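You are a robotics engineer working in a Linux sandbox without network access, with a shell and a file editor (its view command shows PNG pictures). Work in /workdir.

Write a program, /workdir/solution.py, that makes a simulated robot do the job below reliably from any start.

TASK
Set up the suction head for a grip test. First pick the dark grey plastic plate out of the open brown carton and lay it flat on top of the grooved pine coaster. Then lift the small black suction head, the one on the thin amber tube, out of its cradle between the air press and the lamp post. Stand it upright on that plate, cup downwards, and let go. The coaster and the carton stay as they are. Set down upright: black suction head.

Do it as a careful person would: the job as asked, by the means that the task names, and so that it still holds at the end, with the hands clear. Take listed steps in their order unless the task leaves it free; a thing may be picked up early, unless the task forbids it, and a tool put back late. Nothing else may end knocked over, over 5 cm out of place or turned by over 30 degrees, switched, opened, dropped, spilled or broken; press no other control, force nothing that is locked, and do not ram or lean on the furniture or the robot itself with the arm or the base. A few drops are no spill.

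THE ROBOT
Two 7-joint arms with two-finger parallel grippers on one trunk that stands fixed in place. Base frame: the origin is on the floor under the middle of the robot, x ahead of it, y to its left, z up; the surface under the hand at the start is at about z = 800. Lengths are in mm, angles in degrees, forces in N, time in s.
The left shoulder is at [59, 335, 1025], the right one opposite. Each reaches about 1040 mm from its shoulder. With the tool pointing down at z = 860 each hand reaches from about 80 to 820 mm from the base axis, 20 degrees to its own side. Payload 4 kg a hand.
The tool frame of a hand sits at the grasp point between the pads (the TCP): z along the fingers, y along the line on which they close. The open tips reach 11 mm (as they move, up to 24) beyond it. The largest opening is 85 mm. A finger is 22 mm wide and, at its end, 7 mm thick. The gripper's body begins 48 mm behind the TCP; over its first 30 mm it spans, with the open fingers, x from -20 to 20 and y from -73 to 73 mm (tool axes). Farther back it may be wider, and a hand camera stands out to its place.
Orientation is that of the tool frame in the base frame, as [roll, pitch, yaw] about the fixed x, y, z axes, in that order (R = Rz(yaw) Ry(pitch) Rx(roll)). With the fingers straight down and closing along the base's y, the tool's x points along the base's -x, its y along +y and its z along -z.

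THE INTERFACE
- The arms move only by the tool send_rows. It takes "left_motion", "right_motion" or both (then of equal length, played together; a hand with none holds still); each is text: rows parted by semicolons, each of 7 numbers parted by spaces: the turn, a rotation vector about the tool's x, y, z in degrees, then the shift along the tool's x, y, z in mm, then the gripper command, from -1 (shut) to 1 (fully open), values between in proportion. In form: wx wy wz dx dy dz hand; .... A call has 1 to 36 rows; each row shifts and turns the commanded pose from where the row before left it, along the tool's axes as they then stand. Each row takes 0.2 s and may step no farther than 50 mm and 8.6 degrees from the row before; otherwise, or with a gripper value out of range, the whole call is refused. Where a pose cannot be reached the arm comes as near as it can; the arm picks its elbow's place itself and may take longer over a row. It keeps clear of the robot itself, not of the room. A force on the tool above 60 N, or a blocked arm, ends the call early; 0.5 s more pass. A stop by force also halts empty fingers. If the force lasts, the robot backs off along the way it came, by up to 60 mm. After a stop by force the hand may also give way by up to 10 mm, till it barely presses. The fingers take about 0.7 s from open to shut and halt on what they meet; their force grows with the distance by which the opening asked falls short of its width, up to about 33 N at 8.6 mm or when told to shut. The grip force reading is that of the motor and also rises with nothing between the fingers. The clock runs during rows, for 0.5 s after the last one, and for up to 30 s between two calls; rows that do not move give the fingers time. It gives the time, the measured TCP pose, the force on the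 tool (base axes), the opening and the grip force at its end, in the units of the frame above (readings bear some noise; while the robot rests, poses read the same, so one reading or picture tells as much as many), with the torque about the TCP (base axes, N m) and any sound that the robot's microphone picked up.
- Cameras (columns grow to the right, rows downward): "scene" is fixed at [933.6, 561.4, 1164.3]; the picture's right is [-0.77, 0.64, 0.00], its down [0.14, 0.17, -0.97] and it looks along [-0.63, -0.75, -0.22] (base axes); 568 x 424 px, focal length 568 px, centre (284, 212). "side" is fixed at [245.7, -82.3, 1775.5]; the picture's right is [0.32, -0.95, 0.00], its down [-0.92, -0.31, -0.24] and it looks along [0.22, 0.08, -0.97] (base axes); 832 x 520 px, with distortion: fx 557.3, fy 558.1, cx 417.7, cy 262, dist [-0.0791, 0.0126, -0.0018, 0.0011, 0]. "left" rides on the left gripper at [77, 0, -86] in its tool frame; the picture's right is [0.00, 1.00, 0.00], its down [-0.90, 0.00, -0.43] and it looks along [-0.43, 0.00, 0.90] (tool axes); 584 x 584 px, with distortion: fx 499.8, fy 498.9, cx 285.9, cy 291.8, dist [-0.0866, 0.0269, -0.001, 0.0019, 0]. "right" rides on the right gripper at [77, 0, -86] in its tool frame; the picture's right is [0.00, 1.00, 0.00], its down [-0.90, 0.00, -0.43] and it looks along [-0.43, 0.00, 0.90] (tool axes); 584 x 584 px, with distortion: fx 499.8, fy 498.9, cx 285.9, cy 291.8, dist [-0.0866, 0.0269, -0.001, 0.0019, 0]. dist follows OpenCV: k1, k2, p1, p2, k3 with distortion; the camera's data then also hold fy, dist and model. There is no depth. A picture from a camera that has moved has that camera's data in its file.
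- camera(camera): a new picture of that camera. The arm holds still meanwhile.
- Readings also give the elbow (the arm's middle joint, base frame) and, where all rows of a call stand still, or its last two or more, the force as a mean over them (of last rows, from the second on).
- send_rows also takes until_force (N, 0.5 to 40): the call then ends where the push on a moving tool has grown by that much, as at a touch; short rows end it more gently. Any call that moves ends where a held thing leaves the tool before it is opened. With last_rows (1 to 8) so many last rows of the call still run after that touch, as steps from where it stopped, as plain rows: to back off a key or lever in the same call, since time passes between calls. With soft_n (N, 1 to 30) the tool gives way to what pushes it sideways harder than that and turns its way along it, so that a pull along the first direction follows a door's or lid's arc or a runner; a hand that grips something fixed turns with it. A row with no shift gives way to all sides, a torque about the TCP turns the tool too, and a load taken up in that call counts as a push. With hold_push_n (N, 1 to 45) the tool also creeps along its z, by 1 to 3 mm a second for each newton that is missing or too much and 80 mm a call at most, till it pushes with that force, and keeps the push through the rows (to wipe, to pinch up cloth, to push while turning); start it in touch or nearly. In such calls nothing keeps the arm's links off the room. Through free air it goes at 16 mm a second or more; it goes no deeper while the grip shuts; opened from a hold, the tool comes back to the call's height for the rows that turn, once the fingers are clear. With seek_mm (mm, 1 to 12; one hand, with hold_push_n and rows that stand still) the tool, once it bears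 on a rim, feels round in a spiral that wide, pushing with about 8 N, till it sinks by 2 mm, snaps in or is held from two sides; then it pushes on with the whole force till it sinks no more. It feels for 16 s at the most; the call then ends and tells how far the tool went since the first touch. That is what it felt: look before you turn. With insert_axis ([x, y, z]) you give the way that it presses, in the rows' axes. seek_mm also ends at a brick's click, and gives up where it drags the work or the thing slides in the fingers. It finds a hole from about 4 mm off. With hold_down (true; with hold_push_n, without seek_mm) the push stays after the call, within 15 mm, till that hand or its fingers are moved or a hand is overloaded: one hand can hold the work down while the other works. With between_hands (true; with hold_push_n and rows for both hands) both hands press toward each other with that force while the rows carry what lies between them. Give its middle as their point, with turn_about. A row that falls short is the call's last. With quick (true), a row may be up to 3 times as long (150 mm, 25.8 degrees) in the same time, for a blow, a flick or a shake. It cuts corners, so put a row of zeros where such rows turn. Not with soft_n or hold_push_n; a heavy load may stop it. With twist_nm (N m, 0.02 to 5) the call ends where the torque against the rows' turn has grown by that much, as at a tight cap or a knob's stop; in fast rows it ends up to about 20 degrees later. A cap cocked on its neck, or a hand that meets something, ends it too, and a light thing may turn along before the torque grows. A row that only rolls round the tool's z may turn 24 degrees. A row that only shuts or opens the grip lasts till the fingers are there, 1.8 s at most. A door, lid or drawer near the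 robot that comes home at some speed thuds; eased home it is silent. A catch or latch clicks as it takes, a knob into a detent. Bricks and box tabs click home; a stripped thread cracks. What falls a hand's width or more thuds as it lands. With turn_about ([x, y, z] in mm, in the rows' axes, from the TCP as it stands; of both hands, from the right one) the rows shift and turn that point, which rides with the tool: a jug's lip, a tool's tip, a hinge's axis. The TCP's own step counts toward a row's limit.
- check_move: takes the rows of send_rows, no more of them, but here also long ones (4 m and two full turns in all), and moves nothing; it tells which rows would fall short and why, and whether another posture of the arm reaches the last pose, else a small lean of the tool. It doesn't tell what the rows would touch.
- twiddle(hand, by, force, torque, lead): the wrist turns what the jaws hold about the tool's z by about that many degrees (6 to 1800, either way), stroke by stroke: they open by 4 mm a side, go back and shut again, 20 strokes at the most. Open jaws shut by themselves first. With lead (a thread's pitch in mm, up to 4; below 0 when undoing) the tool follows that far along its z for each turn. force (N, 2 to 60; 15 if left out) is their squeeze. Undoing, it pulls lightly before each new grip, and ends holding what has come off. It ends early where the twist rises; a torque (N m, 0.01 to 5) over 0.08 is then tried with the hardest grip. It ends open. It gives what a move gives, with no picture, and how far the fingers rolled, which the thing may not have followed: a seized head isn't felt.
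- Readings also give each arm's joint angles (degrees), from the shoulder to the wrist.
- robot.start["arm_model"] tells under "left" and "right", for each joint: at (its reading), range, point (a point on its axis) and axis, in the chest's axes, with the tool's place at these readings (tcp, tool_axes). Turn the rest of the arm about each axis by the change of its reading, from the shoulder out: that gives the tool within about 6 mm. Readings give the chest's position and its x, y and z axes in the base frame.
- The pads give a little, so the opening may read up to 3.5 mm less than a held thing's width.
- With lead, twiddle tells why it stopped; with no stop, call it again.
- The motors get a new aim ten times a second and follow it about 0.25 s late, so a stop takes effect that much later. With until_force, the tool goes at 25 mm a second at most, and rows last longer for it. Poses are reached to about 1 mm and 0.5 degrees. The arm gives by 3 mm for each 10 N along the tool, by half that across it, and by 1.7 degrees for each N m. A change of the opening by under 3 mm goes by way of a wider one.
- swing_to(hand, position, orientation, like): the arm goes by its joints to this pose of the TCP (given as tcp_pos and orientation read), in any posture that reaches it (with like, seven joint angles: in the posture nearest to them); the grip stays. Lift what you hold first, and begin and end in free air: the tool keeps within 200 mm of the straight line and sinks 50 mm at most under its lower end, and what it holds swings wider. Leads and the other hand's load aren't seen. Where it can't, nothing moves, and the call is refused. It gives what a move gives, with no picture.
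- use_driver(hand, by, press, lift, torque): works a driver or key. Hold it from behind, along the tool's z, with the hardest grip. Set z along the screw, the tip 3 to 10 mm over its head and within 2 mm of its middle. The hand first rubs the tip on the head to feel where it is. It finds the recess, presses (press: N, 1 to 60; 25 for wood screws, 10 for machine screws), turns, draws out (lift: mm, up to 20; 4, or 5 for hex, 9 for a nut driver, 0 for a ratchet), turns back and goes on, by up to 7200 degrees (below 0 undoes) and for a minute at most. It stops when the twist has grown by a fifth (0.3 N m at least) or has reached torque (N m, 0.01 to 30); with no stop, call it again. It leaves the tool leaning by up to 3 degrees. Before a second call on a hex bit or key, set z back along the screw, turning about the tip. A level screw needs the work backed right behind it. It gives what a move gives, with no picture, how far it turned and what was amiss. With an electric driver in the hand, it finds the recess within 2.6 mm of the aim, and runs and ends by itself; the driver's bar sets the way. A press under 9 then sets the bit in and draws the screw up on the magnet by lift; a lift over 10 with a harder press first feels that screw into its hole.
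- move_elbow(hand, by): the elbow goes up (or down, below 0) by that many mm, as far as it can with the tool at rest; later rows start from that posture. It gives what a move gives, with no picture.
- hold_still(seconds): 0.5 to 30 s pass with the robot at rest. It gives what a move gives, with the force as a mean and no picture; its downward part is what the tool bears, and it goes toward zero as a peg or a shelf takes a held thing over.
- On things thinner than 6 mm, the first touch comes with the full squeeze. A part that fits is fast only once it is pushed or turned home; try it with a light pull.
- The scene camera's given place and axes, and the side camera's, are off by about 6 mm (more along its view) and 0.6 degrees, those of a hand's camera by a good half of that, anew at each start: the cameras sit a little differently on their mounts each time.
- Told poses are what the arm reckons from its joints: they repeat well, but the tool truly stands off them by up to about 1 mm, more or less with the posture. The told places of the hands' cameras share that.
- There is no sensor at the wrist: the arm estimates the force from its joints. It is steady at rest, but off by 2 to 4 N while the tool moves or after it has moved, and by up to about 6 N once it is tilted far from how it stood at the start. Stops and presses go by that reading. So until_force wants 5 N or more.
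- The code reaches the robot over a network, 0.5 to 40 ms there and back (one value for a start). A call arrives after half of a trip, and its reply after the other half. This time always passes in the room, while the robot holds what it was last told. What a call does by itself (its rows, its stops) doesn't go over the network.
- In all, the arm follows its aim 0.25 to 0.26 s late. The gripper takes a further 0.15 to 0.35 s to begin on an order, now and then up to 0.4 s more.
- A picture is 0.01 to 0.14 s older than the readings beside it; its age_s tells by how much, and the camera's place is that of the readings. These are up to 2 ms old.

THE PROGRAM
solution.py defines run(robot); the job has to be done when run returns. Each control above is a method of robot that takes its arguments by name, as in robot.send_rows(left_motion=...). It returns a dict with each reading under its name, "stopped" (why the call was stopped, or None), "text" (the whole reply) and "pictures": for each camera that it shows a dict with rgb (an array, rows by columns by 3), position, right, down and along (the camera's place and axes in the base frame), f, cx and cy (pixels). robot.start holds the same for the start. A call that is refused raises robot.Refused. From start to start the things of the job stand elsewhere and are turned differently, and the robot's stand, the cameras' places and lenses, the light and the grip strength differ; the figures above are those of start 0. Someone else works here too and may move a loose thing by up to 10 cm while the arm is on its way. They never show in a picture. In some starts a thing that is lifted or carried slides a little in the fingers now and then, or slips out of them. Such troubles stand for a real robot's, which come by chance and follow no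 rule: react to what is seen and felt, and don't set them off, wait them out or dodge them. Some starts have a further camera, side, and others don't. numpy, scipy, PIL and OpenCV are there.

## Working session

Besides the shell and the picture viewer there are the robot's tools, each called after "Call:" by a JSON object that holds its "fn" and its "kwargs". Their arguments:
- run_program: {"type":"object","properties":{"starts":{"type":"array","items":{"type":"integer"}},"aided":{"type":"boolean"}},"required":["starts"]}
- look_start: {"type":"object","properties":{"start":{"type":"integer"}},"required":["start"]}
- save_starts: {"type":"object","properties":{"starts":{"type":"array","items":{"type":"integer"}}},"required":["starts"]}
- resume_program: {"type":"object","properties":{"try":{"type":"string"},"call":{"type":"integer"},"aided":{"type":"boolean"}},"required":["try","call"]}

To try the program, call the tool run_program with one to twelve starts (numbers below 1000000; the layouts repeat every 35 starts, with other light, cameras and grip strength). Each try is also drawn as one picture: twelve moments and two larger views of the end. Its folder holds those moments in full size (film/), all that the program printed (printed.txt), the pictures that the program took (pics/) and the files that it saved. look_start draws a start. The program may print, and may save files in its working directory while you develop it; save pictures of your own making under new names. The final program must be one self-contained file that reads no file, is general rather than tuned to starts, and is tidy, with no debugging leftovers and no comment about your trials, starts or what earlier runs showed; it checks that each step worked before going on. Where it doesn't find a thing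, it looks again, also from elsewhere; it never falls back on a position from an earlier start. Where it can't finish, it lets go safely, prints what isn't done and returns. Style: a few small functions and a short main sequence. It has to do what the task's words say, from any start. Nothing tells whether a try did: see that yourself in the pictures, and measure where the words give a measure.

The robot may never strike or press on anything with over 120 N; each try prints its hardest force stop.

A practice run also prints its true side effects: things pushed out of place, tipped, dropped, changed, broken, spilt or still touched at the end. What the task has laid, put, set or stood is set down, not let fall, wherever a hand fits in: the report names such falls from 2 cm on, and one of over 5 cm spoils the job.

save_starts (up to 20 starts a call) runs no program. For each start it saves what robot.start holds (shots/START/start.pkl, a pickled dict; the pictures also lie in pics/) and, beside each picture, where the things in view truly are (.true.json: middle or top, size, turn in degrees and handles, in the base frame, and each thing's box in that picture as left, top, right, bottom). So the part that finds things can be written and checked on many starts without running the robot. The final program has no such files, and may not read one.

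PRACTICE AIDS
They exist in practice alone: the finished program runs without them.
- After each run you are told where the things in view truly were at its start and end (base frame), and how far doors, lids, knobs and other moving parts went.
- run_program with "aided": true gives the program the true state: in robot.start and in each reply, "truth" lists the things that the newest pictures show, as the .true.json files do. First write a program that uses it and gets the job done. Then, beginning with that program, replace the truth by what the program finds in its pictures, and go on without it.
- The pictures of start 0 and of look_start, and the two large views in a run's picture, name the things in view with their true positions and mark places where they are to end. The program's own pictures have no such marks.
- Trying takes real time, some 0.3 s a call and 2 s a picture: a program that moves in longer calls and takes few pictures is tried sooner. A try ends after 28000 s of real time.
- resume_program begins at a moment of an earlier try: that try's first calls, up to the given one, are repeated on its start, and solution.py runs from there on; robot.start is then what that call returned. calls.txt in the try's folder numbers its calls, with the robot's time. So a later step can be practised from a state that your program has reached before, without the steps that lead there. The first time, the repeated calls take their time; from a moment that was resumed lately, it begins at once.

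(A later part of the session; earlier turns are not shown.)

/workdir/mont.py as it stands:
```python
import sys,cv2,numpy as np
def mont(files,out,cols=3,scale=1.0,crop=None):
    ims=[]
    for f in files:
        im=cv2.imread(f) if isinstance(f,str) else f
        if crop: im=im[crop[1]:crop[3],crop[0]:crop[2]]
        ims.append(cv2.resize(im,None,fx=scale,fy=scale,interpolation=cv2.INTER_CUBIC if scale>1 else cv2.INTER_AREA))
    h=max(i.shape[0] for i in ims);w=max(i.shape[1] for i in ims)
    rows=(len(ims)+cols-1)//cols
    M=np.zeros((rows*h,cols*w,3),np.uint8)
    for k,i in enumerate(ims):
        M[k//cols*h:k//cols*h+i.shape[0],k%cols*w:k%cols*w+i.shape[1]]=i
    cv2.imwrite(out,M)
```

View /workdir/v/a.png

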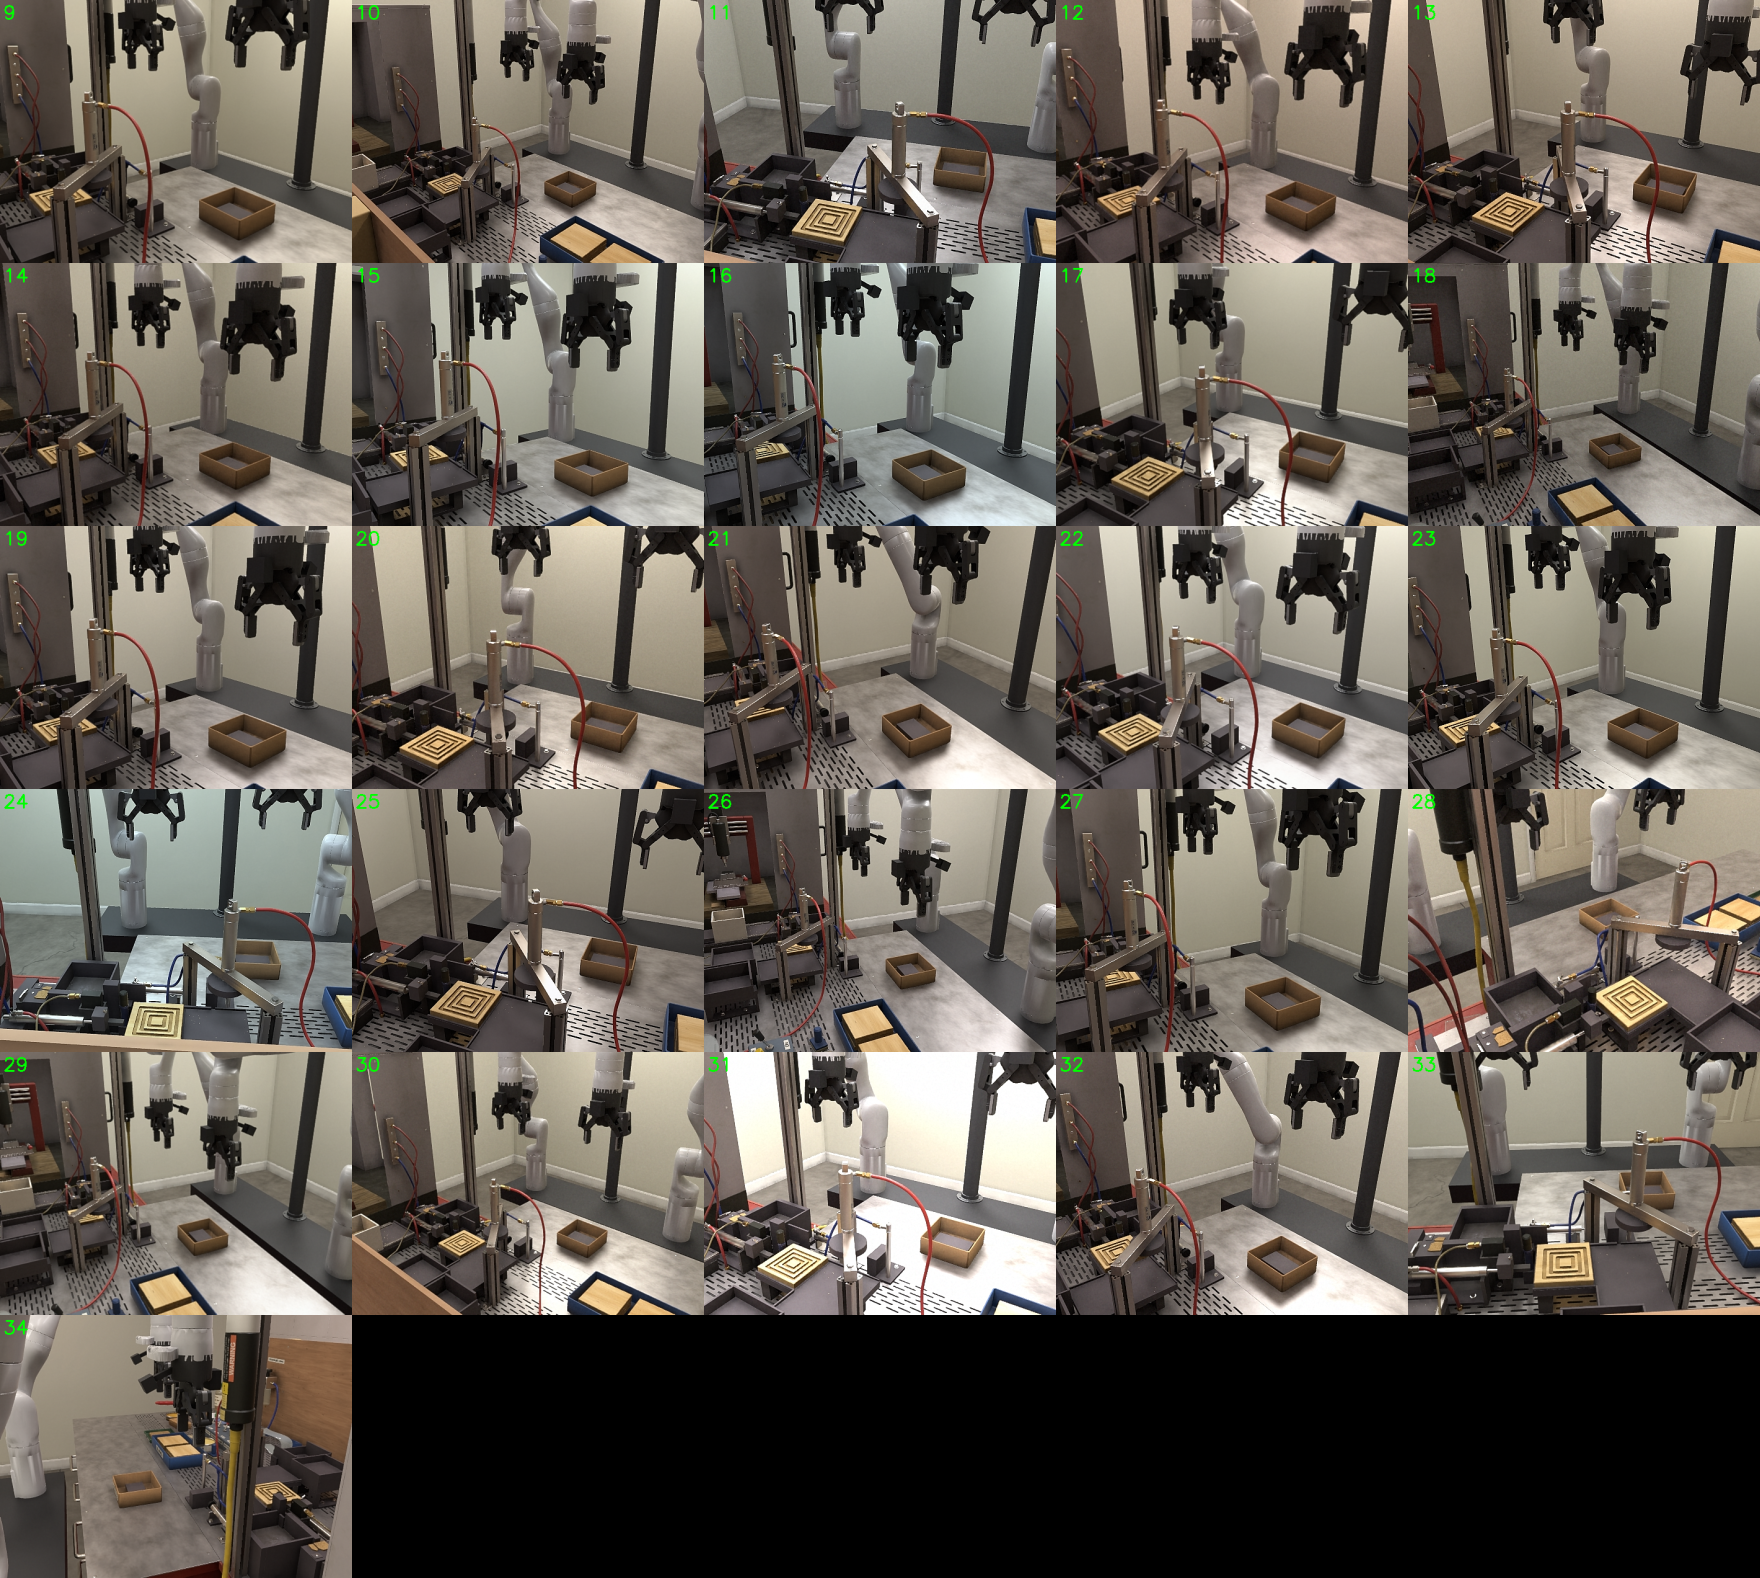

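```bash
cd /workdir; cat > geo.py <<'E'
import json,glob,pickle,numpy as np,cv2
def truth(s):
    T={}
    for f in glob.glob(f'/workdir/shots/{s}/pics/*.true.json'):
        for t in json.load(open(f))['things']: T[t['name']]=t
    return T
def off(s):
    return np.array(truth(s)['black suction head']['centre'])-[653,-245,885]
def load(path,shift=(0,0,0)):
    c=json.load(open(path.replace('.png','.json')))
    for k in('position','right','down','along'): c[k]=np.array(c[k],float)
    c['position']=c['position']-np.array(shift)
    c['bgr']=cv2.imread(path); c['rgb']=c['bgr'][...,::-1].copy()
    return c
def cam(s,name): return load(f'/workdir/shots/{s}/pics/000_{name}.png',off(s))
def KD(c): return np.array([[c['f'],0,c['cx']],[0,c.get('fy',c['f']),c['cy']],[0,0,1.]]),np.array(c.get('dist',[0]*5),float)
def RR(c): return np.array([c['right'],c['down'],c['along']])
def proj(c,P):
    P=np.asarray(P,float).reshape(-1,3); q=(P-c['position'])@RR(c).T
    K,D=KD(c)
    return cv2.projectPoints(q,np.zeros(3),np.zeros(3),K,D)[0].reshape(-1,2)
def ray(c,uv):
    K,D=KD(c); n=cv2.undistortPoints(np.asarray(uv,float).reshape(-1,1,2),K,D).reshape(-1,2)
    d=np.c_[n,np.ones(len(n))]@RR(c); return d/np.linalg.norm(d,axis=1)[:,None]
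def onz(c,uv,z):
    d=ray(c,uv); return c['position']+d*((z-c['position'][2])/d[:,2])[:,None]
def onax(c,uv,ax,v):
    d=ray(c,uv); return c['position']+d*((v-c['position'][ax])/d[:,ax])[:,None]
def tri(obs):
    A=np.zeros((3,3));b=np.zeros(3)
    for c,uv in obs:
        d=ray(c,uv)[0];M=np.eye(3)-np.outer(d,d);A+=M;b+=M@c['position']
    p=np.linalg.solve(A,b)
    return p.round(1),[round(float(np.linalg.norm(proj(c,p)[0]-uv)),1) for c,uv in obs]
def box(im,c,lo,hi,col=(0,255,0),s=1,o=(0,0)):
    import itertools
    V=np.array(list(itertools.product(*zip(lo,hi))),float)
    for i in range(8):
        for j in range(i):
            if bin(i^j).count('1')==1:
                P=np.linspace(V[i],V[j],30); q=(P-c['position'])@RR(c).T
                ok=(q[:,2]>20)&(np.hypot(q[:,0],q[:,1])<1.2*q[:,2])
                if ok.sum()>1: cv2.polylines(im,[(((proj(c,P[ok])-o+.5)*s-.5)*16).astype('int32')],False,col,1,cv2.LINE_AA,4)
E
python3 - <<'E'
from geo import *
np.set_printoptions(suppress=True,precision=1)
c=cam(0,'right'); print('post foot',onz(c,[[198,262],[233,262]],800))
# press top
print('press top',tri([(cam(0,'scene'),(153,150)),(cam(1,'scene'),(1013-568,145)),(cam(3,'scene'),(330,588-424)),(cam(0,'side'),(448,96))]))
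print('beam near end',tri([(cam(0,'scene'),(190,234)),(cam(1,'scene'),(912-568,227)),(cam(3,'scene'),(286,651-424)),(cam(0,'side'),(470,195))]))
print('beam far end',tri([(cam(0,'scene'),(117,293)),(cam(1,'scene'),(1089-568,249)),(cam(3,'scene'),(378,770-424)),(cam(0,'side'),(423,80))]))
import glob
for s in (11,24,32): print(np.array(truth(s)['work lamp button']['centre'])-off(s),truth(s)['work lamp button'])
from mont import mont
ims=[]
for s,n in [(1,'scene'),(34,'scene'),(24,'scene'),(0,'side'),(1,'side'),(2,'side')]:
    c=cam(s,n); im=c['bgr'].copy()
    box(im,c,(494,-290,800),(519,-264,1700))
    ims.append(im)
mont(ims,'v/a.png',2)
E
```

```text
post foot [[ 479.1 -287.2  800. ]
 [ 479.2 -258.9  800. ]]
press top (array([ 646.9,    4.4, 1089. ]), [4.5, 4.8, 3.8, 5.3])
beam near end (array([564.2, -64.6, 965.8]), [4.5, 3.5, 0.6, 4.0])
beam far end (array([729.1,  70. , 965.6]), [3.7, 3.2, 2.4, 2.4])
[ 454. -302. 1541.] {'name': 'work lamp button', 'centre': [504.0, -302.0, 1541.0], 'moves': 'slides', 'axis': [0.0, 0.0, -1.0], 'now': -0.0, 'shut_open': [0.0, 4.0]}
[ 454. -302. 1541.] {'name': 'work lamp button', 'centre': [504.0, -352.0, 1541.0], 'moves': 'slides', 'axis': [0.0, 0.0, -1.0], 'now': -0.0, 'shut_open': [0.0, 4.0]}
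[ 454. -302. 1541.] {'name': 'work lamp button', 'centre': [454.0, -352.0, 1541.0], 'moves': 'slides', 'axis': [0.0, 0.0, -1.0], 'now': -0.0, 'shut_open': [0.0, 4.0]}
```

View /workdir/v/a.png

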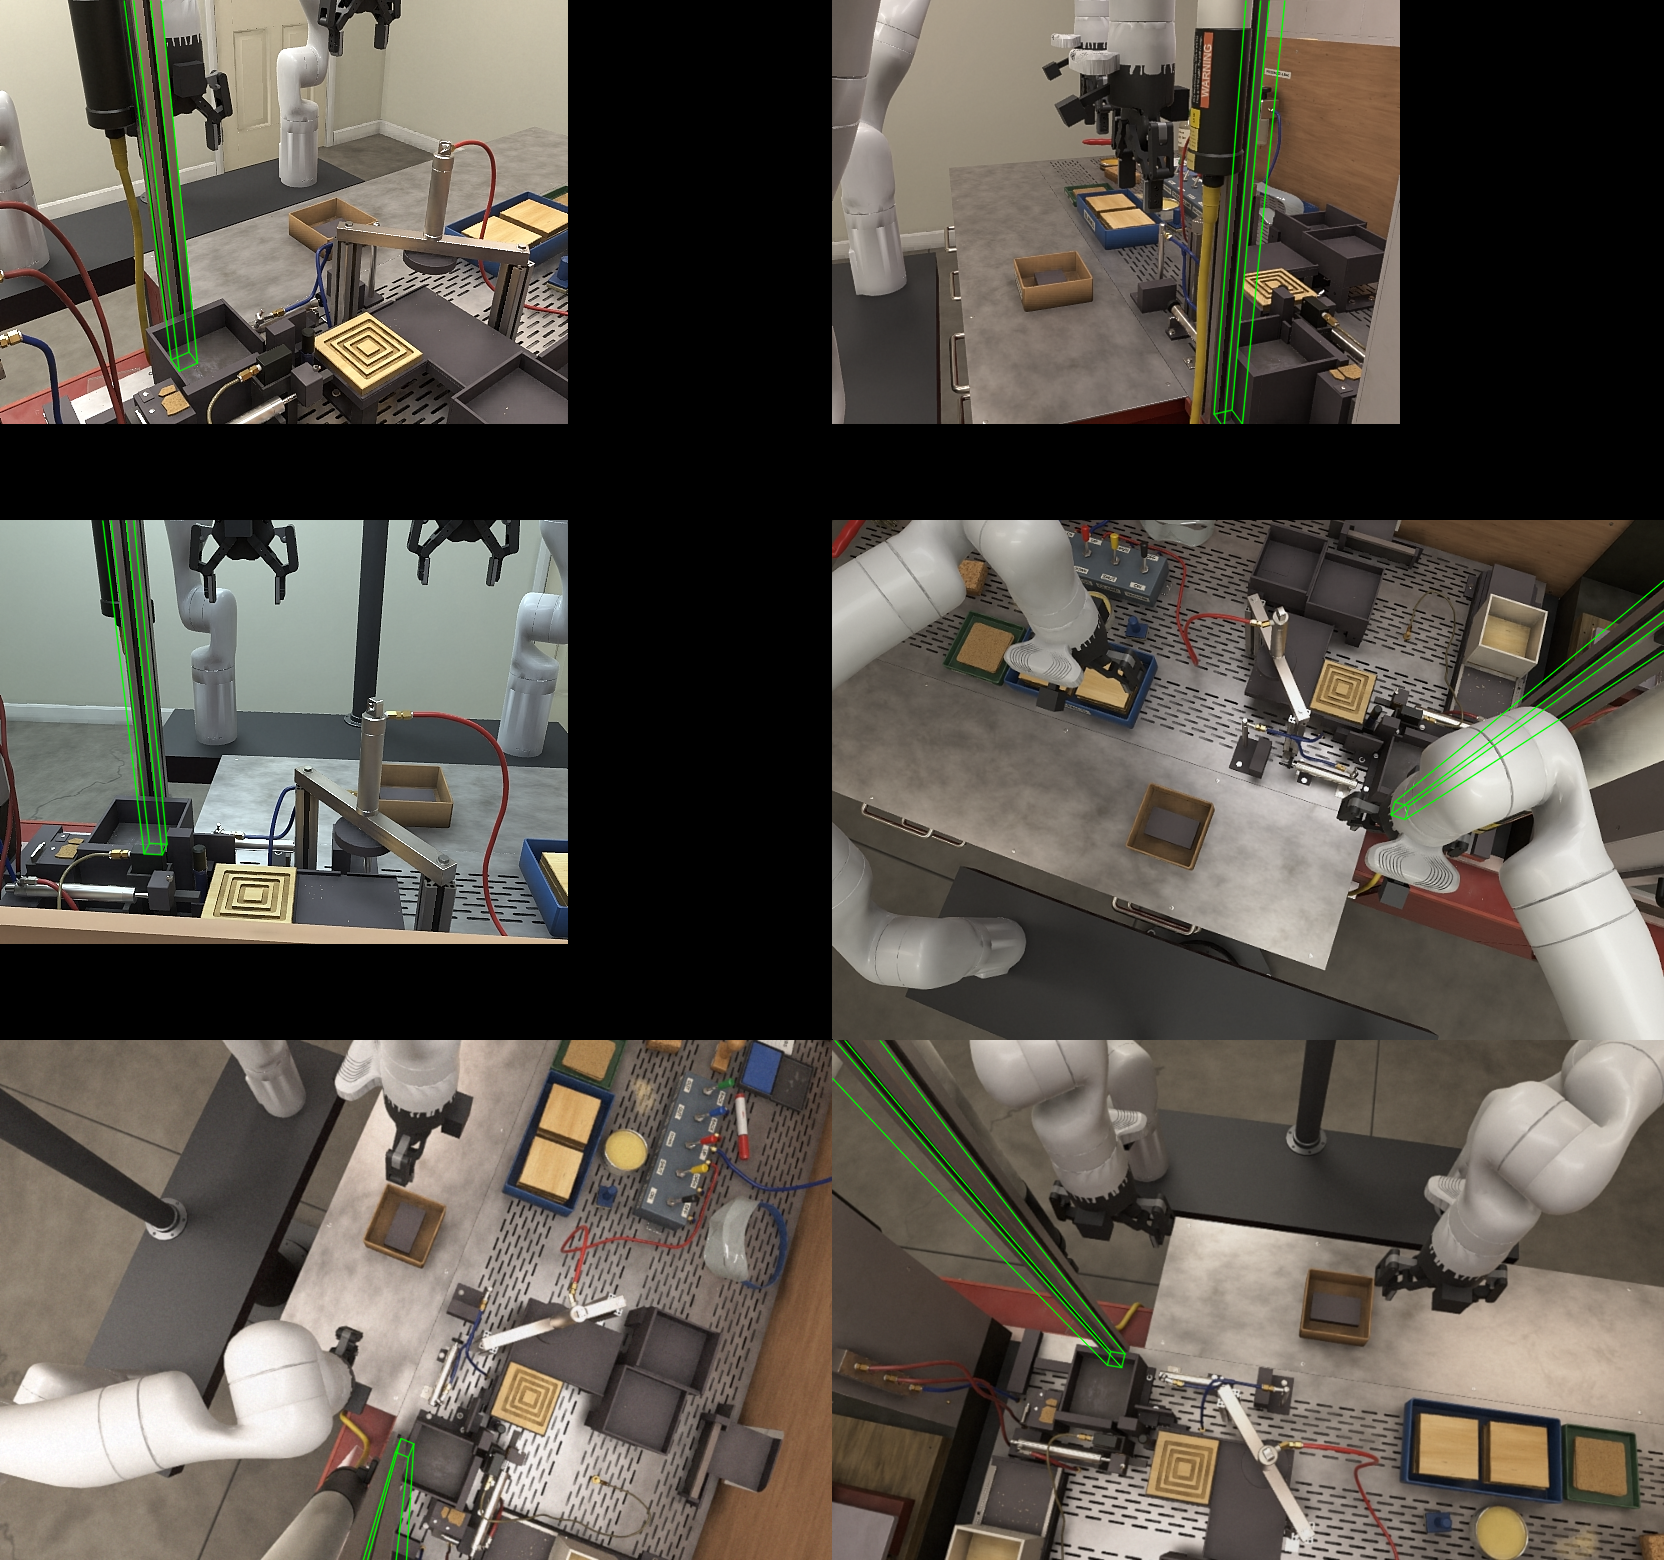

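```bash
cd /workdir; cat > kin.py <<'E'
import numpy as np,pickle
from scipy.spatial.transform import Rotation as Rot
from scipy.optimize import minimize,least_squares
def rod(a,t):
    K=np.array([[0,-a[2],a[1]],[a[2],0,-a[0]],[-a[1],a[0],0]]); return np.eye(3)+np.sin(t)*K+(1-np.cos(t))*K@K
class Arm:
    def __init__(s,start,h):
        m=start['arm_model'][h]; s.q0=np.array(m['at']); s.lim=np.array(m['range'])
        C=np.array(start['chest axes']).T; o=np.array(start['chest position'])
        s.P=np.array(m['point'])@C.T+o; s.A=np.array(m['axis'])@C.T; s.A/=np.linalg.norm(s.A,axis=1)[:,None]
        s.t=C@np.array(m['tcp'])+o; s.R=C@np.array(m['tool_axes']).T
    def fk(s,q):
        R=np.eye(3);t=np.zeros(3);P=[];A=[]
        for p,a,d in zip(s.P,s.A,np.radians(np.array(q)-s.q0)):
            P.append(R@p+t);A.append(R@a)
            r=rod(a,d); t=t+R@(p-r@p); R=R@r
        return R@s.t+t,R@s.R,np.array(P),np.array(A)
    def jac(s,q):
        t,R,P,A=s.fk(q); return t,R,P,np.r_[np.cross(A,t-P).T,300*A.T]*np.pi/180
    def ik(s,p,Rt,q,n=60):
        q=np.array(q,float)
        for i in range(n):
            t,R,P,J=s.jac(q); e=np.r_[p-t,300*Rot.from_matrix(Rt@R.T).as_rotvec()]
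            if np.linalg.norm(e)<.05: return q
            d=J.T@np.linalg.solve(J@J.T+.01*np.eye(6),e); q+=d*min(1,15/abs(d).max())
        return None
    def loop(s,p,Rt,q,step=3,n=250):
        q=s.ik(p,Rt,q); out=[]; last=None
        if q is None: return out
        for i in range(n):
            out.append(q.copy()); v=np.linalg.svd(s.jac(q)[3])[2][-1]
            if last is not None and v@last<0: v=-v
            last=v; q=s.ik(p,Rt,q+step*v)
            if q is None: break
        return out
def tool(yaw,tilt=0):
    "camera side (tool x) toward heading yaw; tilt leans the wrist away from the camera side"
    x=np.array([np.cos(np.radians(yaw)),np.sin(np.radians(yaw)),0]); z=np.array([0,0,-1.]); y=np.cross(z,x)
    return np.c_[x,y,z]@rod(np.array([0,1.,0]),np.radians(tilt))
def spheres(arm,q):
    t,R,P,A=arm.fk(q); S=[]
    for a,b,r0,r1 in [(P[1],P[3],50,50),(P[3],P[5],50,46),(P[5],t-100*R[:,2],46,46)]:
        for u in np.linspace(0,1,16): S.append([*(a+(b-a)*u),r0+(r1-r0)*u])
    for u in(-25,25): S.append([*(P[3]+A[3]*u),50])
    for u in(-20,20): S.append([*(P[5]+A[5]*u),42])
    for x,y,z,r in[(77,0,-86,26),(60,25,-165,28),(60,-25,-165,28),(0,45,-60,30),(0,-45,-60,30),(-50,0,-110,30)]: S.append([*(t+R@[x,y,z]),r])
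    return np.array(S)
BOX={'post':((479,-288,800),(509,-258,2000)),'lamp':((428,-328,1080),(480,-276,1545)),'press':((635,-9,960),(667,23,1092))}
for i,u in enumerate(np.linspace(0,1,12)):
    c=np.array([564,-65])*(1-u)+np.array([729,70])*u; BOX[f'beam{i}']=((c[0]-14,c[1]-14,800),(c[0]+14,c[1]+14,968))
def clear(arm,q,o):
    S=spheres(arm,q); out={}
    for k,(lo,hi) in BOX.items():
        d=np.linalg.norm(S[:,:3]-np.clip(S[:,:3],np.add(lo,o),np.add(hi,o)),axis=1)-S[:,3]
        k=k[:4] if k.startswith('beam') else k; out[k]=min(out.get(k,1e9),d.min())
    return out
def wrap(q): return (np.array(q)+180)%360-180
E
cat > t1.py <<'E'
from kin import *
np.set_printoptions(suppress=True,precision=0,linewidth=200)
st=pickle.load(open('shots/0/start.pkl','rb')); a=Arm(st,'right')
print(a.fk(a.q0)[:2], tool(180))
for o in [(0,0,0),(50,50,0),(50,-50,0),(0,-50,0),(0,50,0)]:
  for nm,p in [('head',(653,-231,912)),('place',(669,-115,935))]:
    for tilt in (0,10,20):
      R=tool(-90,tilt); L=a.loop(np.add(p,o),R,[-35,40,-20,60,0,80,90],4,200)
      best=None
      for q in L:
        q=wrap(q)
        if (q<a.lim[:,0]+3).any() or (q>a.lim[:,1]-3).any(): continue
        c=clear(a,q,o); m=min(c['post'],c['lamp'])
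        if best is None or m>best[0]: best=(m,q,c)
      print(o,nm,tilt,len(L),best and (best[1],a.fk(best[1])[2][3],{k:int(v) for k,v in best[2].items()}))
E
time python3 t1.py
```

```text
(array([ 406., -217., 1085.]), array([[-1.,  0.,  0.],
       [ 0.,  1.,  0.],
       [-0.,  0., -1.]])) [[-1.  0.  0.]
 [ 0.  1.  0.]
 [ 0.  0. -1.]]
(0, 0, 0) head 0 200 (array([ 37.,  79., 111.,  64., -89., 113., -61.]), array([ 398.,  -91., 1102.]), {'post': 45, 'lamp': 74, 'press': 142, 'beam': 107})
(0, 0, 0) head 10 200 (array([ 42.,  75., 102.,  61., -73., 104., -66.]), array([ 372.,  -67., 1128.]), {'post': 75, 'lamp': 107, 'press': 123, 'beam': 90})
(0, 0, 0) head 20 200 (array([ 45.,  77., 102.,  57., -65., 101., -70.]), array([ 361.,  -50., 1115.]), {'post': 79, 'lamp': 126, 'press': 95, 'beam': 74})
(0, 0, 0) place 0 200 (array([ 40.,  75., 107.,  46., -91., 113., -82.]), array([ 379.,  -76., 1129.]), {'post': 115, 'lamp': 135, 'press': 26, 'beam': 33})
(0, 0, 0) place 10 200 (array([ 42.,  74., 102.,  38., -79., 110., -88.]), array([ 372.,  -71., 1137.]), {'post': 142, 'lamp': 142, 'press': 7, 'beam': 25})
(0, 0, 0) place 20 200 (array([ 41.,  73.,  93.,  28., -64., 110., -96.]), array([ 373.,  -74., 1143.]), {'post': 153, 'lamp': 140, 'press': -8, 'beam': 17})
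(50, 50, 0) head 0 200 (array([ 33.,  75., 101.,  43., -88., 109., -78.]), array([ 410., -119., 1127.]), {'post': 8, 'lamp': 31, 'press': 142, 'beam': 107})
(50, 50, 0) head 10 200 (array([ 35.,  75., 100.,  37., -78., 107., -83.]), array([ 402., -107., 1127.]), {'post': 42, 'lamp': 61, 'press': 123, 'beam': 90})
(50, 50, 0) head 20 200 (array([ 36.,  76.,  99.,  30., -70., 107., -89.]), array([ 401., -102., 1120.]), {'post': 68, 'lamp': 81, 'press': 100, 'beam': 74})
(50, 50, 0) place 0 0 None
(50, 50, 0) place 10 0 None
(50, 50, 0) place 20 0 None
(50, -50, 0) head 0 200 (array([ 27.,  76., 105.,  49., -89., 110., -65.]), array([ 432., -158., 1119.]), {'post': 36, 'lamp': 64, 'press': 141, 'beam': 107})
(50, -50, 0) head 10 200 (array([ 31.,  76., 104.,  47., -79., 106., -68.]), array([ 420., -132., 1119.]), {'post': 74, 'lamp': 100, 'press': 123, 'beam': 90})
(50, -50, 0) head 20 200 (array([ 26.,  59.,  38.,  44., -12.,  85., -92.]), array([ 391., -180., 1238.]), {'post': 79, 'lamp': 98, 'press': 100, 'beam': 74})
(50, -50, 0) place 0 200 (array([ 28.,  72.,  99.,  30., -88., 109., -87.]), array([ 421., -150., 1146.]), {'post': 102, 'lamp': 121, 'press': 26, 'beam': 33})
(50, -50, 0) place 10 200 (array([ 28.,  73.,  97.,  19., -80., 110., -94.]), array([ 422., -152., 1145.]), {'post': 120, 'lamp': 130, 'press': 7, 'beam': 25})
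(50, -50, 0) place 20 0 None
(0, -50, 0) head 0 200 (array([ 33.,  78., 110.,  65., -87., 113., -55.]), array([ 413., -115., 1105.]), {'post': 56, 'lamp': 87, 'press': 137, 'beam': 107})
(0, -50, 0) head 10 200 (array([ 39.,  75., 102.,  64., -72., 102., -60.]), array([ 386.,  -85., 1131.]), {'post': 75, 'lamp': 120, 'press': 121, 'beam': 90})
(0, -50, 0) head 20 200 (array([ 28.,  50.,  31.,  61.,  -4.,  75., -96.]), array([ 351., -181., 1290.]), {'post': 79, 'lamp': 92, 'press': 100, 'beam': 74})
(0, -50, 0) place 0 200 (array([ 39.,  72.,  99.,  52., -81., 108., -75.]), array([ 379.,  -86., 1151.]), {'post': 130, 'lamp': 157, 'press': 26, 'beam': 33})
(0, -50, 0) place 10 200 (array([ 41.,  72.,  98.,  46., -72., 107., -80.]), array([ 371.,  -74., 1148.]), {'post': 147, 'lamp': 179, 'press': 7, 'beam': 25})
(0, -50, 0) place 20 200 (array([ 42.,  75., 101.,  40., -67., 108., -84.]), array([ 369.,  -65., 1131.]), {'post': 162, 'lamp': 184, 'press': -8, 'beam': 17})
(0, 50, 0) head 0 200 (array([ 41.,  79., 111.,  61., -90., 114., -68.]), array([ 384.,  -72., 1101.]), {'post': 31, 'lamp': 59, 'press': 142, 'beam': 107})
(0, 50, 0) head 10 200 (array([ 44.,  78., 108.,  56., -79., 109., -72.]), array([ 367.,  -54., 1108.]), {'post': 66, 'lamp': 90, 'press': 123, 'beam': 90})
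(0, 50, 0) head 20 200 (array([ 46.,  77., 103.,  51., -68., 105., -78.]), array([ 354.,  -41., 1111.]), {'post': 79, 'lamp': 121, 'press': 100, 'beam': 74})
(0, 50, 0) place 0 200 (array([ 41.,  73., 102.,  38., -89., 111., -91.]), array([ 373.,  -73., 1140.]), {'post': 89, 'lamp': 102, 'press': 26, 'beam': 33})
(0, 50, 0) place 10 200 (array([  40.,   71.,   91.,   25.,  -73.,  109., -100.]), array([ 375.,  -82., 1153.]), {'post': 97, 'lamp': 94, 'press': 7, 'beam': 25})
(0, 50, 0) place 20 0 None
real	0m4.802s
user	0m4.846s
sys	0m0.059s
```

```bash
cd /workdir; cat > base.py <<'E'
import numpy as np, cv2
from scipy.spatial.transform import Rotation as Rot
np.set_printoptions(suppress=True,precision=1,linewidth=200)
def tool(yaw,tilt=0):
    x=np.array([np.cos(np.radians(yaw)),np.sin(np.radians(yaw)),0]); z=np.array([0,0,-1.])
    return np.c_[x,np.cross(z,x),z]@Rot.from_euler('y',tilt,degrees=True).as_matrix()
class Hand:
    def __init__(s,robot,side):
        s.robot,s.side,s.grip=robot,side,1.0; s.note(robot.start)
    def note(s,r,tag=''):
        s.r=r; s.p=np.array(r[s.side+'_tcp_pos'],float); s.R=Rot.from_euler('xyz',r[s.side+'_orientation'],degrees=True).as_matrix()
        s.q=np.array(r[s.side+'_joint angles']); s.width=r[s.side+'_width']; s.force=np.array(r[s.side+'_wrist_force'])
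        print(tag,s.side,'t',r['clock'],'p',s.p,'o',r[s.side+'_orientation'],'q',s.q,'el',r[s.side+'_elbow'],'w',s.width,'gf',r[s.side+'_grip_force'],'F',s.force,r['stopped'],list(r.get('pictures',{})))
        return r
    def rows(s,p,R,step,turn):
        w=Rot.from_matrix(s.R.T@R).as_rotvec(); d=np.asarray(p,float)-s.p
        n=int(max(1,np.ceil(np.linalg.norm(d)/step),np.ceil(np.degrees(np.linalg.norm(w))/turn)))
        return [[*np.degrees(w/n),*((s.R@Rot.from_rotvec(w*i/n).as_matrix()).T@d/n),s.grip] for i in range(n)]
    def send(s,rows,tag='',**k):
        for i in range(0,len(rows),36):
            r=s.note(s.robot.send_rows(**{s.side+'_motion':';'.join(' '.join(f'{v:.3f}' for v in x) for x in rows[i:i+36])},**k),tag)
            if r['stopped']: break
        return r
    def move(s,p,R=None,step=30,turn=6,**k):
        return s.send(s.rows(p,s.R if R is None else R,step,turn),f'move{np.round(p,1)}',**k)
    def jaws(s,mm,n=4):
        s.grip=float(np.clip(mm/42.5-1,-1,1)); return s.send([[0]*6+[s.grip]]*n,f'jaws{mm}')
    def swing(s,p,R,like):
        return s.note(s.robot.swing_to(hand=s.side,position=[float(v) for v in p],orientation=[float(v) for v in Rot.from_matrix(R).as_euler('xyz',degrees=True)],like=[float(v) for v in like]),'swing')
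    def look(s,c=None):
        r=s.robot.camera(camera=c or s.side); s.r=r; return r['pictures'][c or s.side]
def thing(r,name):
    for t in r['truth']:
        if t['name']==name: return t
E
cat > e1.py <<'E'
def run(robot):
    print(robot.start.get('truth'))
    L=Hand(robot,'left'); R=Hand(robot,'right')
    L.move([400,380,1130]); print(L.r['text'])
    R.move([354,-50,1100]); 
    R.move([354,95,1000],tool(-90)); R.look(); print(R.r['text'])
    R.move([440,-110,1080],tool(-90))
    r=robot.move_elbow(hand='right',by=-50); R.note(r); print(r['text'])
E
cat base.py e1.py > solution.py
cat > t2.py <<'E'
from kin import *
np.set_printoptions(suppress=True,precision=0,linewidth=200)
st=pickle.load(open('shots/0/start.pkl','rb')); a=Arm(st,'right')
for p in [(354,95,1000),(354,95,830),(440,-110,1050),(500,-140,1050),(640,-150,1000)]:
    print(p)
    for q in a.loop(np.array(p,float),tool(-90),[0,30,0,60,0,80,-60],14,30):
        q=wrap(q)
        if (q<a.lim[:,0]+3).any() or (q>a.lim[:,1]-3).any(): continue
        print('  ',q,a.fk(q)[2][3],{k:int(v) for k,v in clear(a,q,(0,0,0)).items()})
E
python3 t2.py | awk 'NR%2==1 || /^\(/'
```

```text
(354, 95, 1000)
   [  59.   30.    7.   74.   -3.   76. -142.] [ 174. -150. 1388.] {'post': 249, 'lamp': 208, 'press': 216, 'beam': 199}
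   [  71.   32.   28.   75.  -14.   77. -134.] [ 138. -121. 1382.] {'post': 276, 'lamp': 255, 'press': 216, 'beam': 199}
   [  82.   35.   48.   75.  -26.   80. -125.] [ 103.  -86. 1365.] {'post': 276, 'lamp': 277, 'press': 216, 'beam': 199}
   [  89.   42.   68.   76.  -39.   86. -115.] [  73.  -43. 1333.] {'post': 276, 'lamp': 277, 'press': 216, 'beam': 199}
   [  93.   51.   86.   76.  -52.   96. -106.] [  55.    3. 1282.] {'post': 276, 'lamp': 277, 'press': 216, 'beam': 199}
   [ 92.  62. 103.  76. -65. 108. -99.] [  58.   45. 1217.] {'post': 276, 'lamp': 277, 'press': 216, 'beam': 199}
(354, 95, 830)
   [  55.   41.   -0.   89.    0.   50. -146.] [ 223. -107. 1342.] {'post': 221, 'lamp': 190, 'press': 226, 'beam': 165}
   [  65.   42.   17.   90.  -14.   51. -133.] [ 182.  -77. 1338.] {'post': 273, 'lamp': 242, 'press': 226, 'beam': 165}
   [  76.   44.   34.   90.  -29.   55. -122.] [ 140.  -44. 1323.] {'post': 276, 'lamp': 287, 'press': 226, 'beam': 165}
   [  84.   50.   52.   90.  -43.   62. -111.] [  99.   -8. 1293.] {'post': 276, 'lamp': 298, 'press': 226, 'beam': 165}
   [  91.   58.   69.   91.  -57.   72. -102.] [  64.   31. 1242.] {'post': 276, 'lamp': 298, 'press': 226, 'beam': 165}
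   [ 94.  69.  85.  91. -69.  86. -95.] [  43.   65. 1170.] {'post': 276, 'lamp': 298, 'press': 226, 'beam': 165}
   [ 94.  81. 101.  91. -80. 101. -91.] [  44.   86. 1086.] {'post': 276, 'lamp': 298, 'press': 226, 'beam': 165}
(440, -110, 1050)
   [  38.   18.   11.   84.   -3.   78. -117.] [ 168. -254. 1424.] {'post': 55, 'lamp': 62, 'press': 151, 'beam': 129}
   [  53.   19.   32.   85.  -10.   79. -110.] [ 152. -220. 1421.] {'post': 55, 'lamp': 62, 'press': 151, 'beam': 129}
   [  66.   23.   54.   85.  -19.   81. -102.] [ 137. -178. 1410.] {'post': 55, 'lamp': 62, 'press': 151, 'beam': 129}
   [ 75.  30.  74.  85. -29.  86. -91.] [ 127. -123. 1385.] {'post': 54, 'lamp': 62, 'press': 151, 'beam': 129}
   [ 78.  41.  91.  85. -41.  94. -80.] [ 130.  -60. 1340.] {'post': 55, 'lamp': 62, 'press': 151, 'beam': 129}
   [ 76.  52. 107.  85. -52. 106. -69.] [ 155.   -6. 1277.] {'post': 55, 'lamp': 63, 'press': 151, 'beam': 129}
(500, -140, 1050)
   [  18.   24.   -8.   75.    3.   81. -116.] [ 224. -282. 1409.] {'post': 14, 'lamp': 36, 'press': 129, 'beam': 124}
   [   5.   27.  -29.   75.   13.   82. -124.] [ 245. -319. 1403.] {'post': 14, 'lamp': 22, 'press': 129, 'beam': 124}
   [  -5.   32.  -50.   74.   24.   85. -133.] [ 274. -357. 1386.] {'post': 14, 'lamp': 0, 'press': 129, 'beam': 124}
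   [ -12.   39.  -70.   74.   36.   90. -143.] [ 314. -393. 1355.] {'post': 5, 'lamp': -24, 'press': 129, 'beam': 124}
   [ -14.   49.  -88.   74.   50.   99. -153.] [ 361. -417. 1306.] {'post': -12, 'lamp': -46, 'press': 129, 'beam': 124}
   [ -12.   59. -105.   74.   63.  111. -161.] [ 409. -418. 1244.] {'post': -30, 'lamp': -48, 'press': 129, 'beam': 124}
(640, -150, 1000)
   [  19.   44.    5.   49.   -4.   87. -105.] [ 339. -239. 1326.] {'post': 9, 'lamp': 12, 'press': 62, 'beam': 87}
   [  11.   45.  -16.   48.   11.   87. -113.] [ 353. -278. 1322.] {'post': -15, 'lamp': -19, 'press': 62, 'beam': 87}
   [   4.   48.  -36.   48.   26.   90. -120.] [ 372. -314. 1307.] {'post': -38, 'lamp': -46, 'press': 62, 'beam': 87}
   [  -1.   53.  -57.   48.   42.   95. -127.] [ 394. -344. 1281.] {'post': -48, 'lamp': -49, 'press': 62, 'beam': 87}
   [  -4.   60.  -76.   47.   59.  101. -133.] [ 418. -363. 1243.] {'post': -48, 'lamp': -49, 'press': 62, 'beam': 87}
   [  -4.   66.  -95.   47.   76.  110. -137.] [ 442. -367. 1199.] {'post': -41, 'lamp': -47, 'press': 62, 'beam': 87}
```

Call:
{"fn": "run_program", "kwargs": {"starts": [0], "aided": true}}

```text
start 0: the program ran to its end; ended at 11 s after 6 calls; force stops 0; side effects: none; picture: runs/003_start0/film.png
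truly, at the start (base frame, mm): grey plastic plate middle [354.0, 95.0, 811.0], turned -90.0 degrees; grooved pine coaster middle [669.0, -115.0, 864.0], turned -90.0 degrees; black suction head middle [653.0, -245.0, 885.0], turned -90.0 degrees; pine blank middle [572.0, 297.0, 834.0], turned -88.0 degrees; pine blank middle [571.0, 297.0, 822.0], turned -88.0 degrees; pine blank middle [572.0, 297.0, 810.0], turned -90.0 degrees; press platen middle [651.0, 7.0, 946.0], slid to -0.0 (shut 0.0, open 70.0); blue parts box middle [570.0, 355.0, 822.0], turned -90.0 degrees; pine blank middle [569.0, 412.0, 834.0], turned -89.0 degrees; coaster carton middle [354.0, 95.0, 822.0], turned -90.0 degrees; clamp pad middle [527.0, -84.0, 830.0], slid to -0.0 (shut 0.0, open 30.0); pine blank middle [571.0, 414.0, 822.0], turned -91.0 degrees; blue glue dauber middle [690.0, 295.0, 826.0], turned -80.0 degrees; pine blank middle [570.0, 412.0, 810.0], turned -88.0 degrees; short grey plastic strip middle [534.0, -368.0, 808.0], turned -90.0 degrees; transfer pusher middle [681.0, -219.0, 873.0], slid to -0.0 (shut 0.0, open 122.0)
truly, at the end (base frame, mm): grey plastic plate middle [354.0, 95.0, 811.0], turned -90.0 degrees; grooved pine coaster middle [669.0, -115.0, 864.0], turned -90.0 degrees; black suction head middle [653.0, -245.0, 885.0], turned -90.0 degrees; coaster carton middle [354.0, 95.0, 822.0], turned -90.0 degrees; clamp pad middle [527.0, -84.0, 830.0], slid to -0.0 (shut 0.0, open 30.0); press platen middle [651.0, 7.0, 946.0], slid to -0.0 (shut 0.0, open 70.0); pine blank middle [569.0, 412.0, 834.0], turned -89.0 degrees; fittings drawer middle [356.0, 93.0, 675.0], slid to 0.0 (shut 0.0, open 340.0); pine blank middle [572.0, 297.0, 834.0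], turned -88.0 degrees; pine blank middle [571.0, 414.0, 822.0], turned -91.0 degrees; pine blank middle [571.0, 297.0, 822.0], turned -88.0 degrees; blue parts box middle [570.0, 355.0, 822.0], turned -90.0 degrees; pine blank middle [570.0, 412.0, 810.0], turned -88.0 degrees; pine blank middle [572.0, 297.0, 810.0], turned -90.0 degrees; cork pad middle [565.0, 565.0, 811.0], turned -90.0 degrees; cork pad middle [566.0, 563.0, 808.0], turned -93.0 degrees
truly, parts that move: press platen slides from 0 (shut) to 70 (open) mm: -0 at the start, -0 to -0 on the way, -0 at the end; clamp pad slides from 0 (shut) to 30 (open) mm: -0 at the start, -0 to -0 on the way, -0 at the end; transfer pusher slides from 0 (shut) to 122 (open) mm: -0 at the start, -0 to -0 on the way, -0 at the end; fittings drawer slides from 0 (shut) to 340 (open) mm: 0 at the start, 0 to 0 on the way, 0 at the end
gf 0.0 F [ 0.2 -0.1  0.9] None []
clock: 2.9
left_tcp_pos: [400.2, 379.0, 1130.2]
left_orientation: [179.9, 0.0, 179.9]
left_wrist_force: [0.2, -0.1, 0.9]
left_wrist_torque: [0.08, 0.12, -0.02]
left_width: 85.2
left_grip_force: 0.0
left_joint angles: [-65.0, 12.7, -70.6, 85.4, 12.1, 90.3, 175.1]
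left_elbow: [88.1, 413.1, 1437.1]
right_tcp_pos: [405.6, -216.8, 1084.5]
right_orientation: [-180.0, 0.0, 179.9]
right_wrist_force: [-0.2, -0.3, 0.5]
right_wrist_torque: [-0.14, -0.05, 0.02]
right_width: 85.2
right_grip_force: 0.0
right_joint angles: [-35.9, 20.1, -74.1, 90.1, 19.4, 84.5, 140.8]
right_elbow: [166.0, -419.0, 1421.8]
left joints allow a turn about the tool's z of: [40.0, -360.0]
chest position: [0.1, -0.1, 1024.8]
chest axes: [[1.0, 0.0, 0.0], [0.0, 1.0, 0.0], [0.0, 0.0, 1.0]]
move[ 354  -50 1100] right t 4.6 p [ 354.   -49.4 1100.2] o [-179.8, 0.0, 179.9] q [  0.8  24.5 -66.5  80.3  22.4  89.6 114.4] el [229.2, -336.9, 1410.0] w 85.2 gf 0.1 F [1.7 1.3 0.3] None []
move[ 354   95 1000] right t 8.5 p [ 353.6   95.  1000.8] o [179.8, 0.1, -89.9] q [ 21.3  55.4 -86.   72.5  55.6  96.5 175.5] el [384.0, -216.0, 1269.0] w 85.2 gf 0.0 F [1.  0.6 1.4] None []
taken
move[ 440 -110 1080] right t 9.6 p [ 367.4   58.7 1016.4] o [-180.0, 0.3, -89.7] q [ 15.3  56.3 -93.1  75.5  57.7 100.2 175.5] el [397.9, -249.9, 1263.1] w 85.2 gf 0.0 F [ 0.4 -0.2  0.5] stopped in row 3 (right hand): the arm was blocked (upper arm on something outside); the commanded pose is now the measured one []
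 right t 10.8 p [ 365.8   59.7 1021.1] o [-179.3, 0.3, -89.7] q [  17.4   63.4 -104.9   75.5   67.2  109.3  170. ] el [419.9, -231.0, 1219.1] w 85.2 gf 0.1 F [1.7 1.3 0.6] None []
clock: 10.8
left_tcp_pos: [398.7, 379.4, 1130.4]
left_orientation: [179.9, 0.1, 179.9]
left_wrist_force: [1.1, 0.5, 1.5]
left_wrist_torque: [0.05, 0.2, 0.14]
left_width: 85.2
left_grip_force: 0.0
left_joint angles: [-65.1, 12.7, -70.6, 85.4, 12.0, 90.3, 175.1]
left_elbow: [87.9, 412.0, 1437.1]
right_tcp_pos: [365.8, 59.7, 1021.1]
right_orientation: [-179.3, 0.3, -89.7]
right_wrist_force: [1.7, 1.3, 0.6]
right_wrist_torque: [-0.29, 0.32, 0.09]
right_width: 85.2
right_grip_force: 0.1
right_joint angles: [17.4, 63.4, -104.9, 75.5, 67.2, 109.3, 170.0]
right_elbow: [419.9, -231.0, 1219.1]
the right forearm leant on something, up to 49 N
chest position: [-1.4, 0.4, 1025.0]
chest axes: [[1.0, 0.0, 0.0016], [0.0, 1.0, -0.0005], [-0.0016, 0.0005, 1.0]]
hardest press of base, trunk or arm so far: 44 N
stops so far: 1
```

```bash
cd /workdir; ls runs/003_start0 runs/003_start0/pics; cat runs/003_start0/calls.txt | cut -c1-200; cat > t3.py <<'E'
from kin import *
np.set_printoptions(suppress=True,precision=1,linewidth=200)
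st=pickle.load(open('shots/0/start.pkl','rb')); a=Arm(st,'right')
def sim(a,q,p,R,n=30):
    t0,R0=a.fk(q)[:2]; w=Rot.from_matrix(R0.T@R).as_rotvec(); Q=[]
    for u in np.linspace(0,1,n+1)[1:]:
        q=a.ik(t0+(np.array(p)-t0)*u,R0@Rot.from_rotvec(w*u).as_matrix(),q); Q.append(q)
        if q is None: break
    return Q
if __name__=='__main__':
    print(sim(a,a.q0,(354,-49.4,1100),tool(180))[-1])
    print(a.fk([0.8,24.5,-66.5,80.3,22.4,89.6,114.4])[0], a.fk([ 21.3 , 55.4 ,-86.,   72.5 , 55.6 , 96.5 ,175.5])[0])
    for s in range(0,35,3):
        st=pickle.load(open(f'shots/{s}/start.pkl','rb')); print(s,st['right_joint angles'],st['left_joint angles'])
E
python3 t3.py
```

```text
runs/003_start0:
calls.txt
film
film.png
pics
printed.txt
solution.py

runs/003_start0/pics:
000_left.json
000_left.png
000_right.json
000_right.png
000_scene.json
000_scene.png
000_side.json
000_side.png
005_right.json
005_right.png
1 2.9 s send_rows
2 4.6 s send_rows
3 8.5 s send_rows
4 8.5 s camera
5 9.6 s send_rows
6 10.8 s move_elbow
[  0.4  24.5 -66.9  80.4  22.5  89.5 114.5]
[ 354.   -49.2 1099.9] [ 353.6   94.8 1001.2]
0 [-35.9, 20.1, -74.1, 90.0, 19.4, 84.5, 140.8] [-15.1, 25.3, -45.5, 79.2, 18.0, 82.7, 150.2]
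3 [3.8, 5.2, -31.1, 93.5, 2.7, 82.0, 144.9] [4.7, 12.8, -23.7, 78.2, 5.1, 90.1, 152.1]
6 [-48.0, 26.5, -96.9, 83.4, 26.6, 98.9, 134.7] [17.9, 22.0, -21.0, 75.5, 7.8, 83.9, 141.7]
9 [-3.7, 15.0, -36.7, 78.0, 8.9, 89.9, 147.9] [-8.3, 14.3, -41.7, 75.6, 9.7, 93.5, 148.4]
12 [-35.4, 21.5, -72.8, 95.9, 20.9, 78.2, 139.3] [6.5, 17.8, -29.0, 78.2, 8.6, 86.1, 145.1]
15 [-18.1, 15.1, -52.2, 80.3, 11.9, 90.2, 146.9] [-1.9, 16.8, -35.7, 85.4, 9.9, 80.9, 145.8]
18 [-10.1, 17.4, -46.9, 81.2, 12.6, 86.7, 143.8] [-5.8, 13.2, -36.0, 81.7, 7.7, 87.6, 150.3]
21 [122.7, -30.0, 72.6, 92.0, 28.7, 96.8, 131.3] [30.9, 9.4, -7.7, 77.5, 1.2, 93.2, 141.6]
24 [-20.8, 12.7, -51.0, 81.4, 9.8, 90.5, 150.5] [28.3, 10.8, -12.4, 75.1, 2.3, 94.3, 139.7]
27 [-1.5, 15.2, -35.0, 75.2, 8.6, 92.2, 147.8] [-5.6, 9.6, -30.0, 82.5, 4.8, 89.2, 156.0]
30 [11.3, 18.4, -25.3, 69.4, 7.7, 93.8, 145.1] [-12.1, 13.7, -44.0, 76.1, 9.4, 93.9, 149.5]
33 [-41.2, 26.4, -88.6, 87.9, 26.4, 91.2, 133.4] [-2.2, 9.6, -25.9, 87.3, 4.2, 84.0, 156.2]
```

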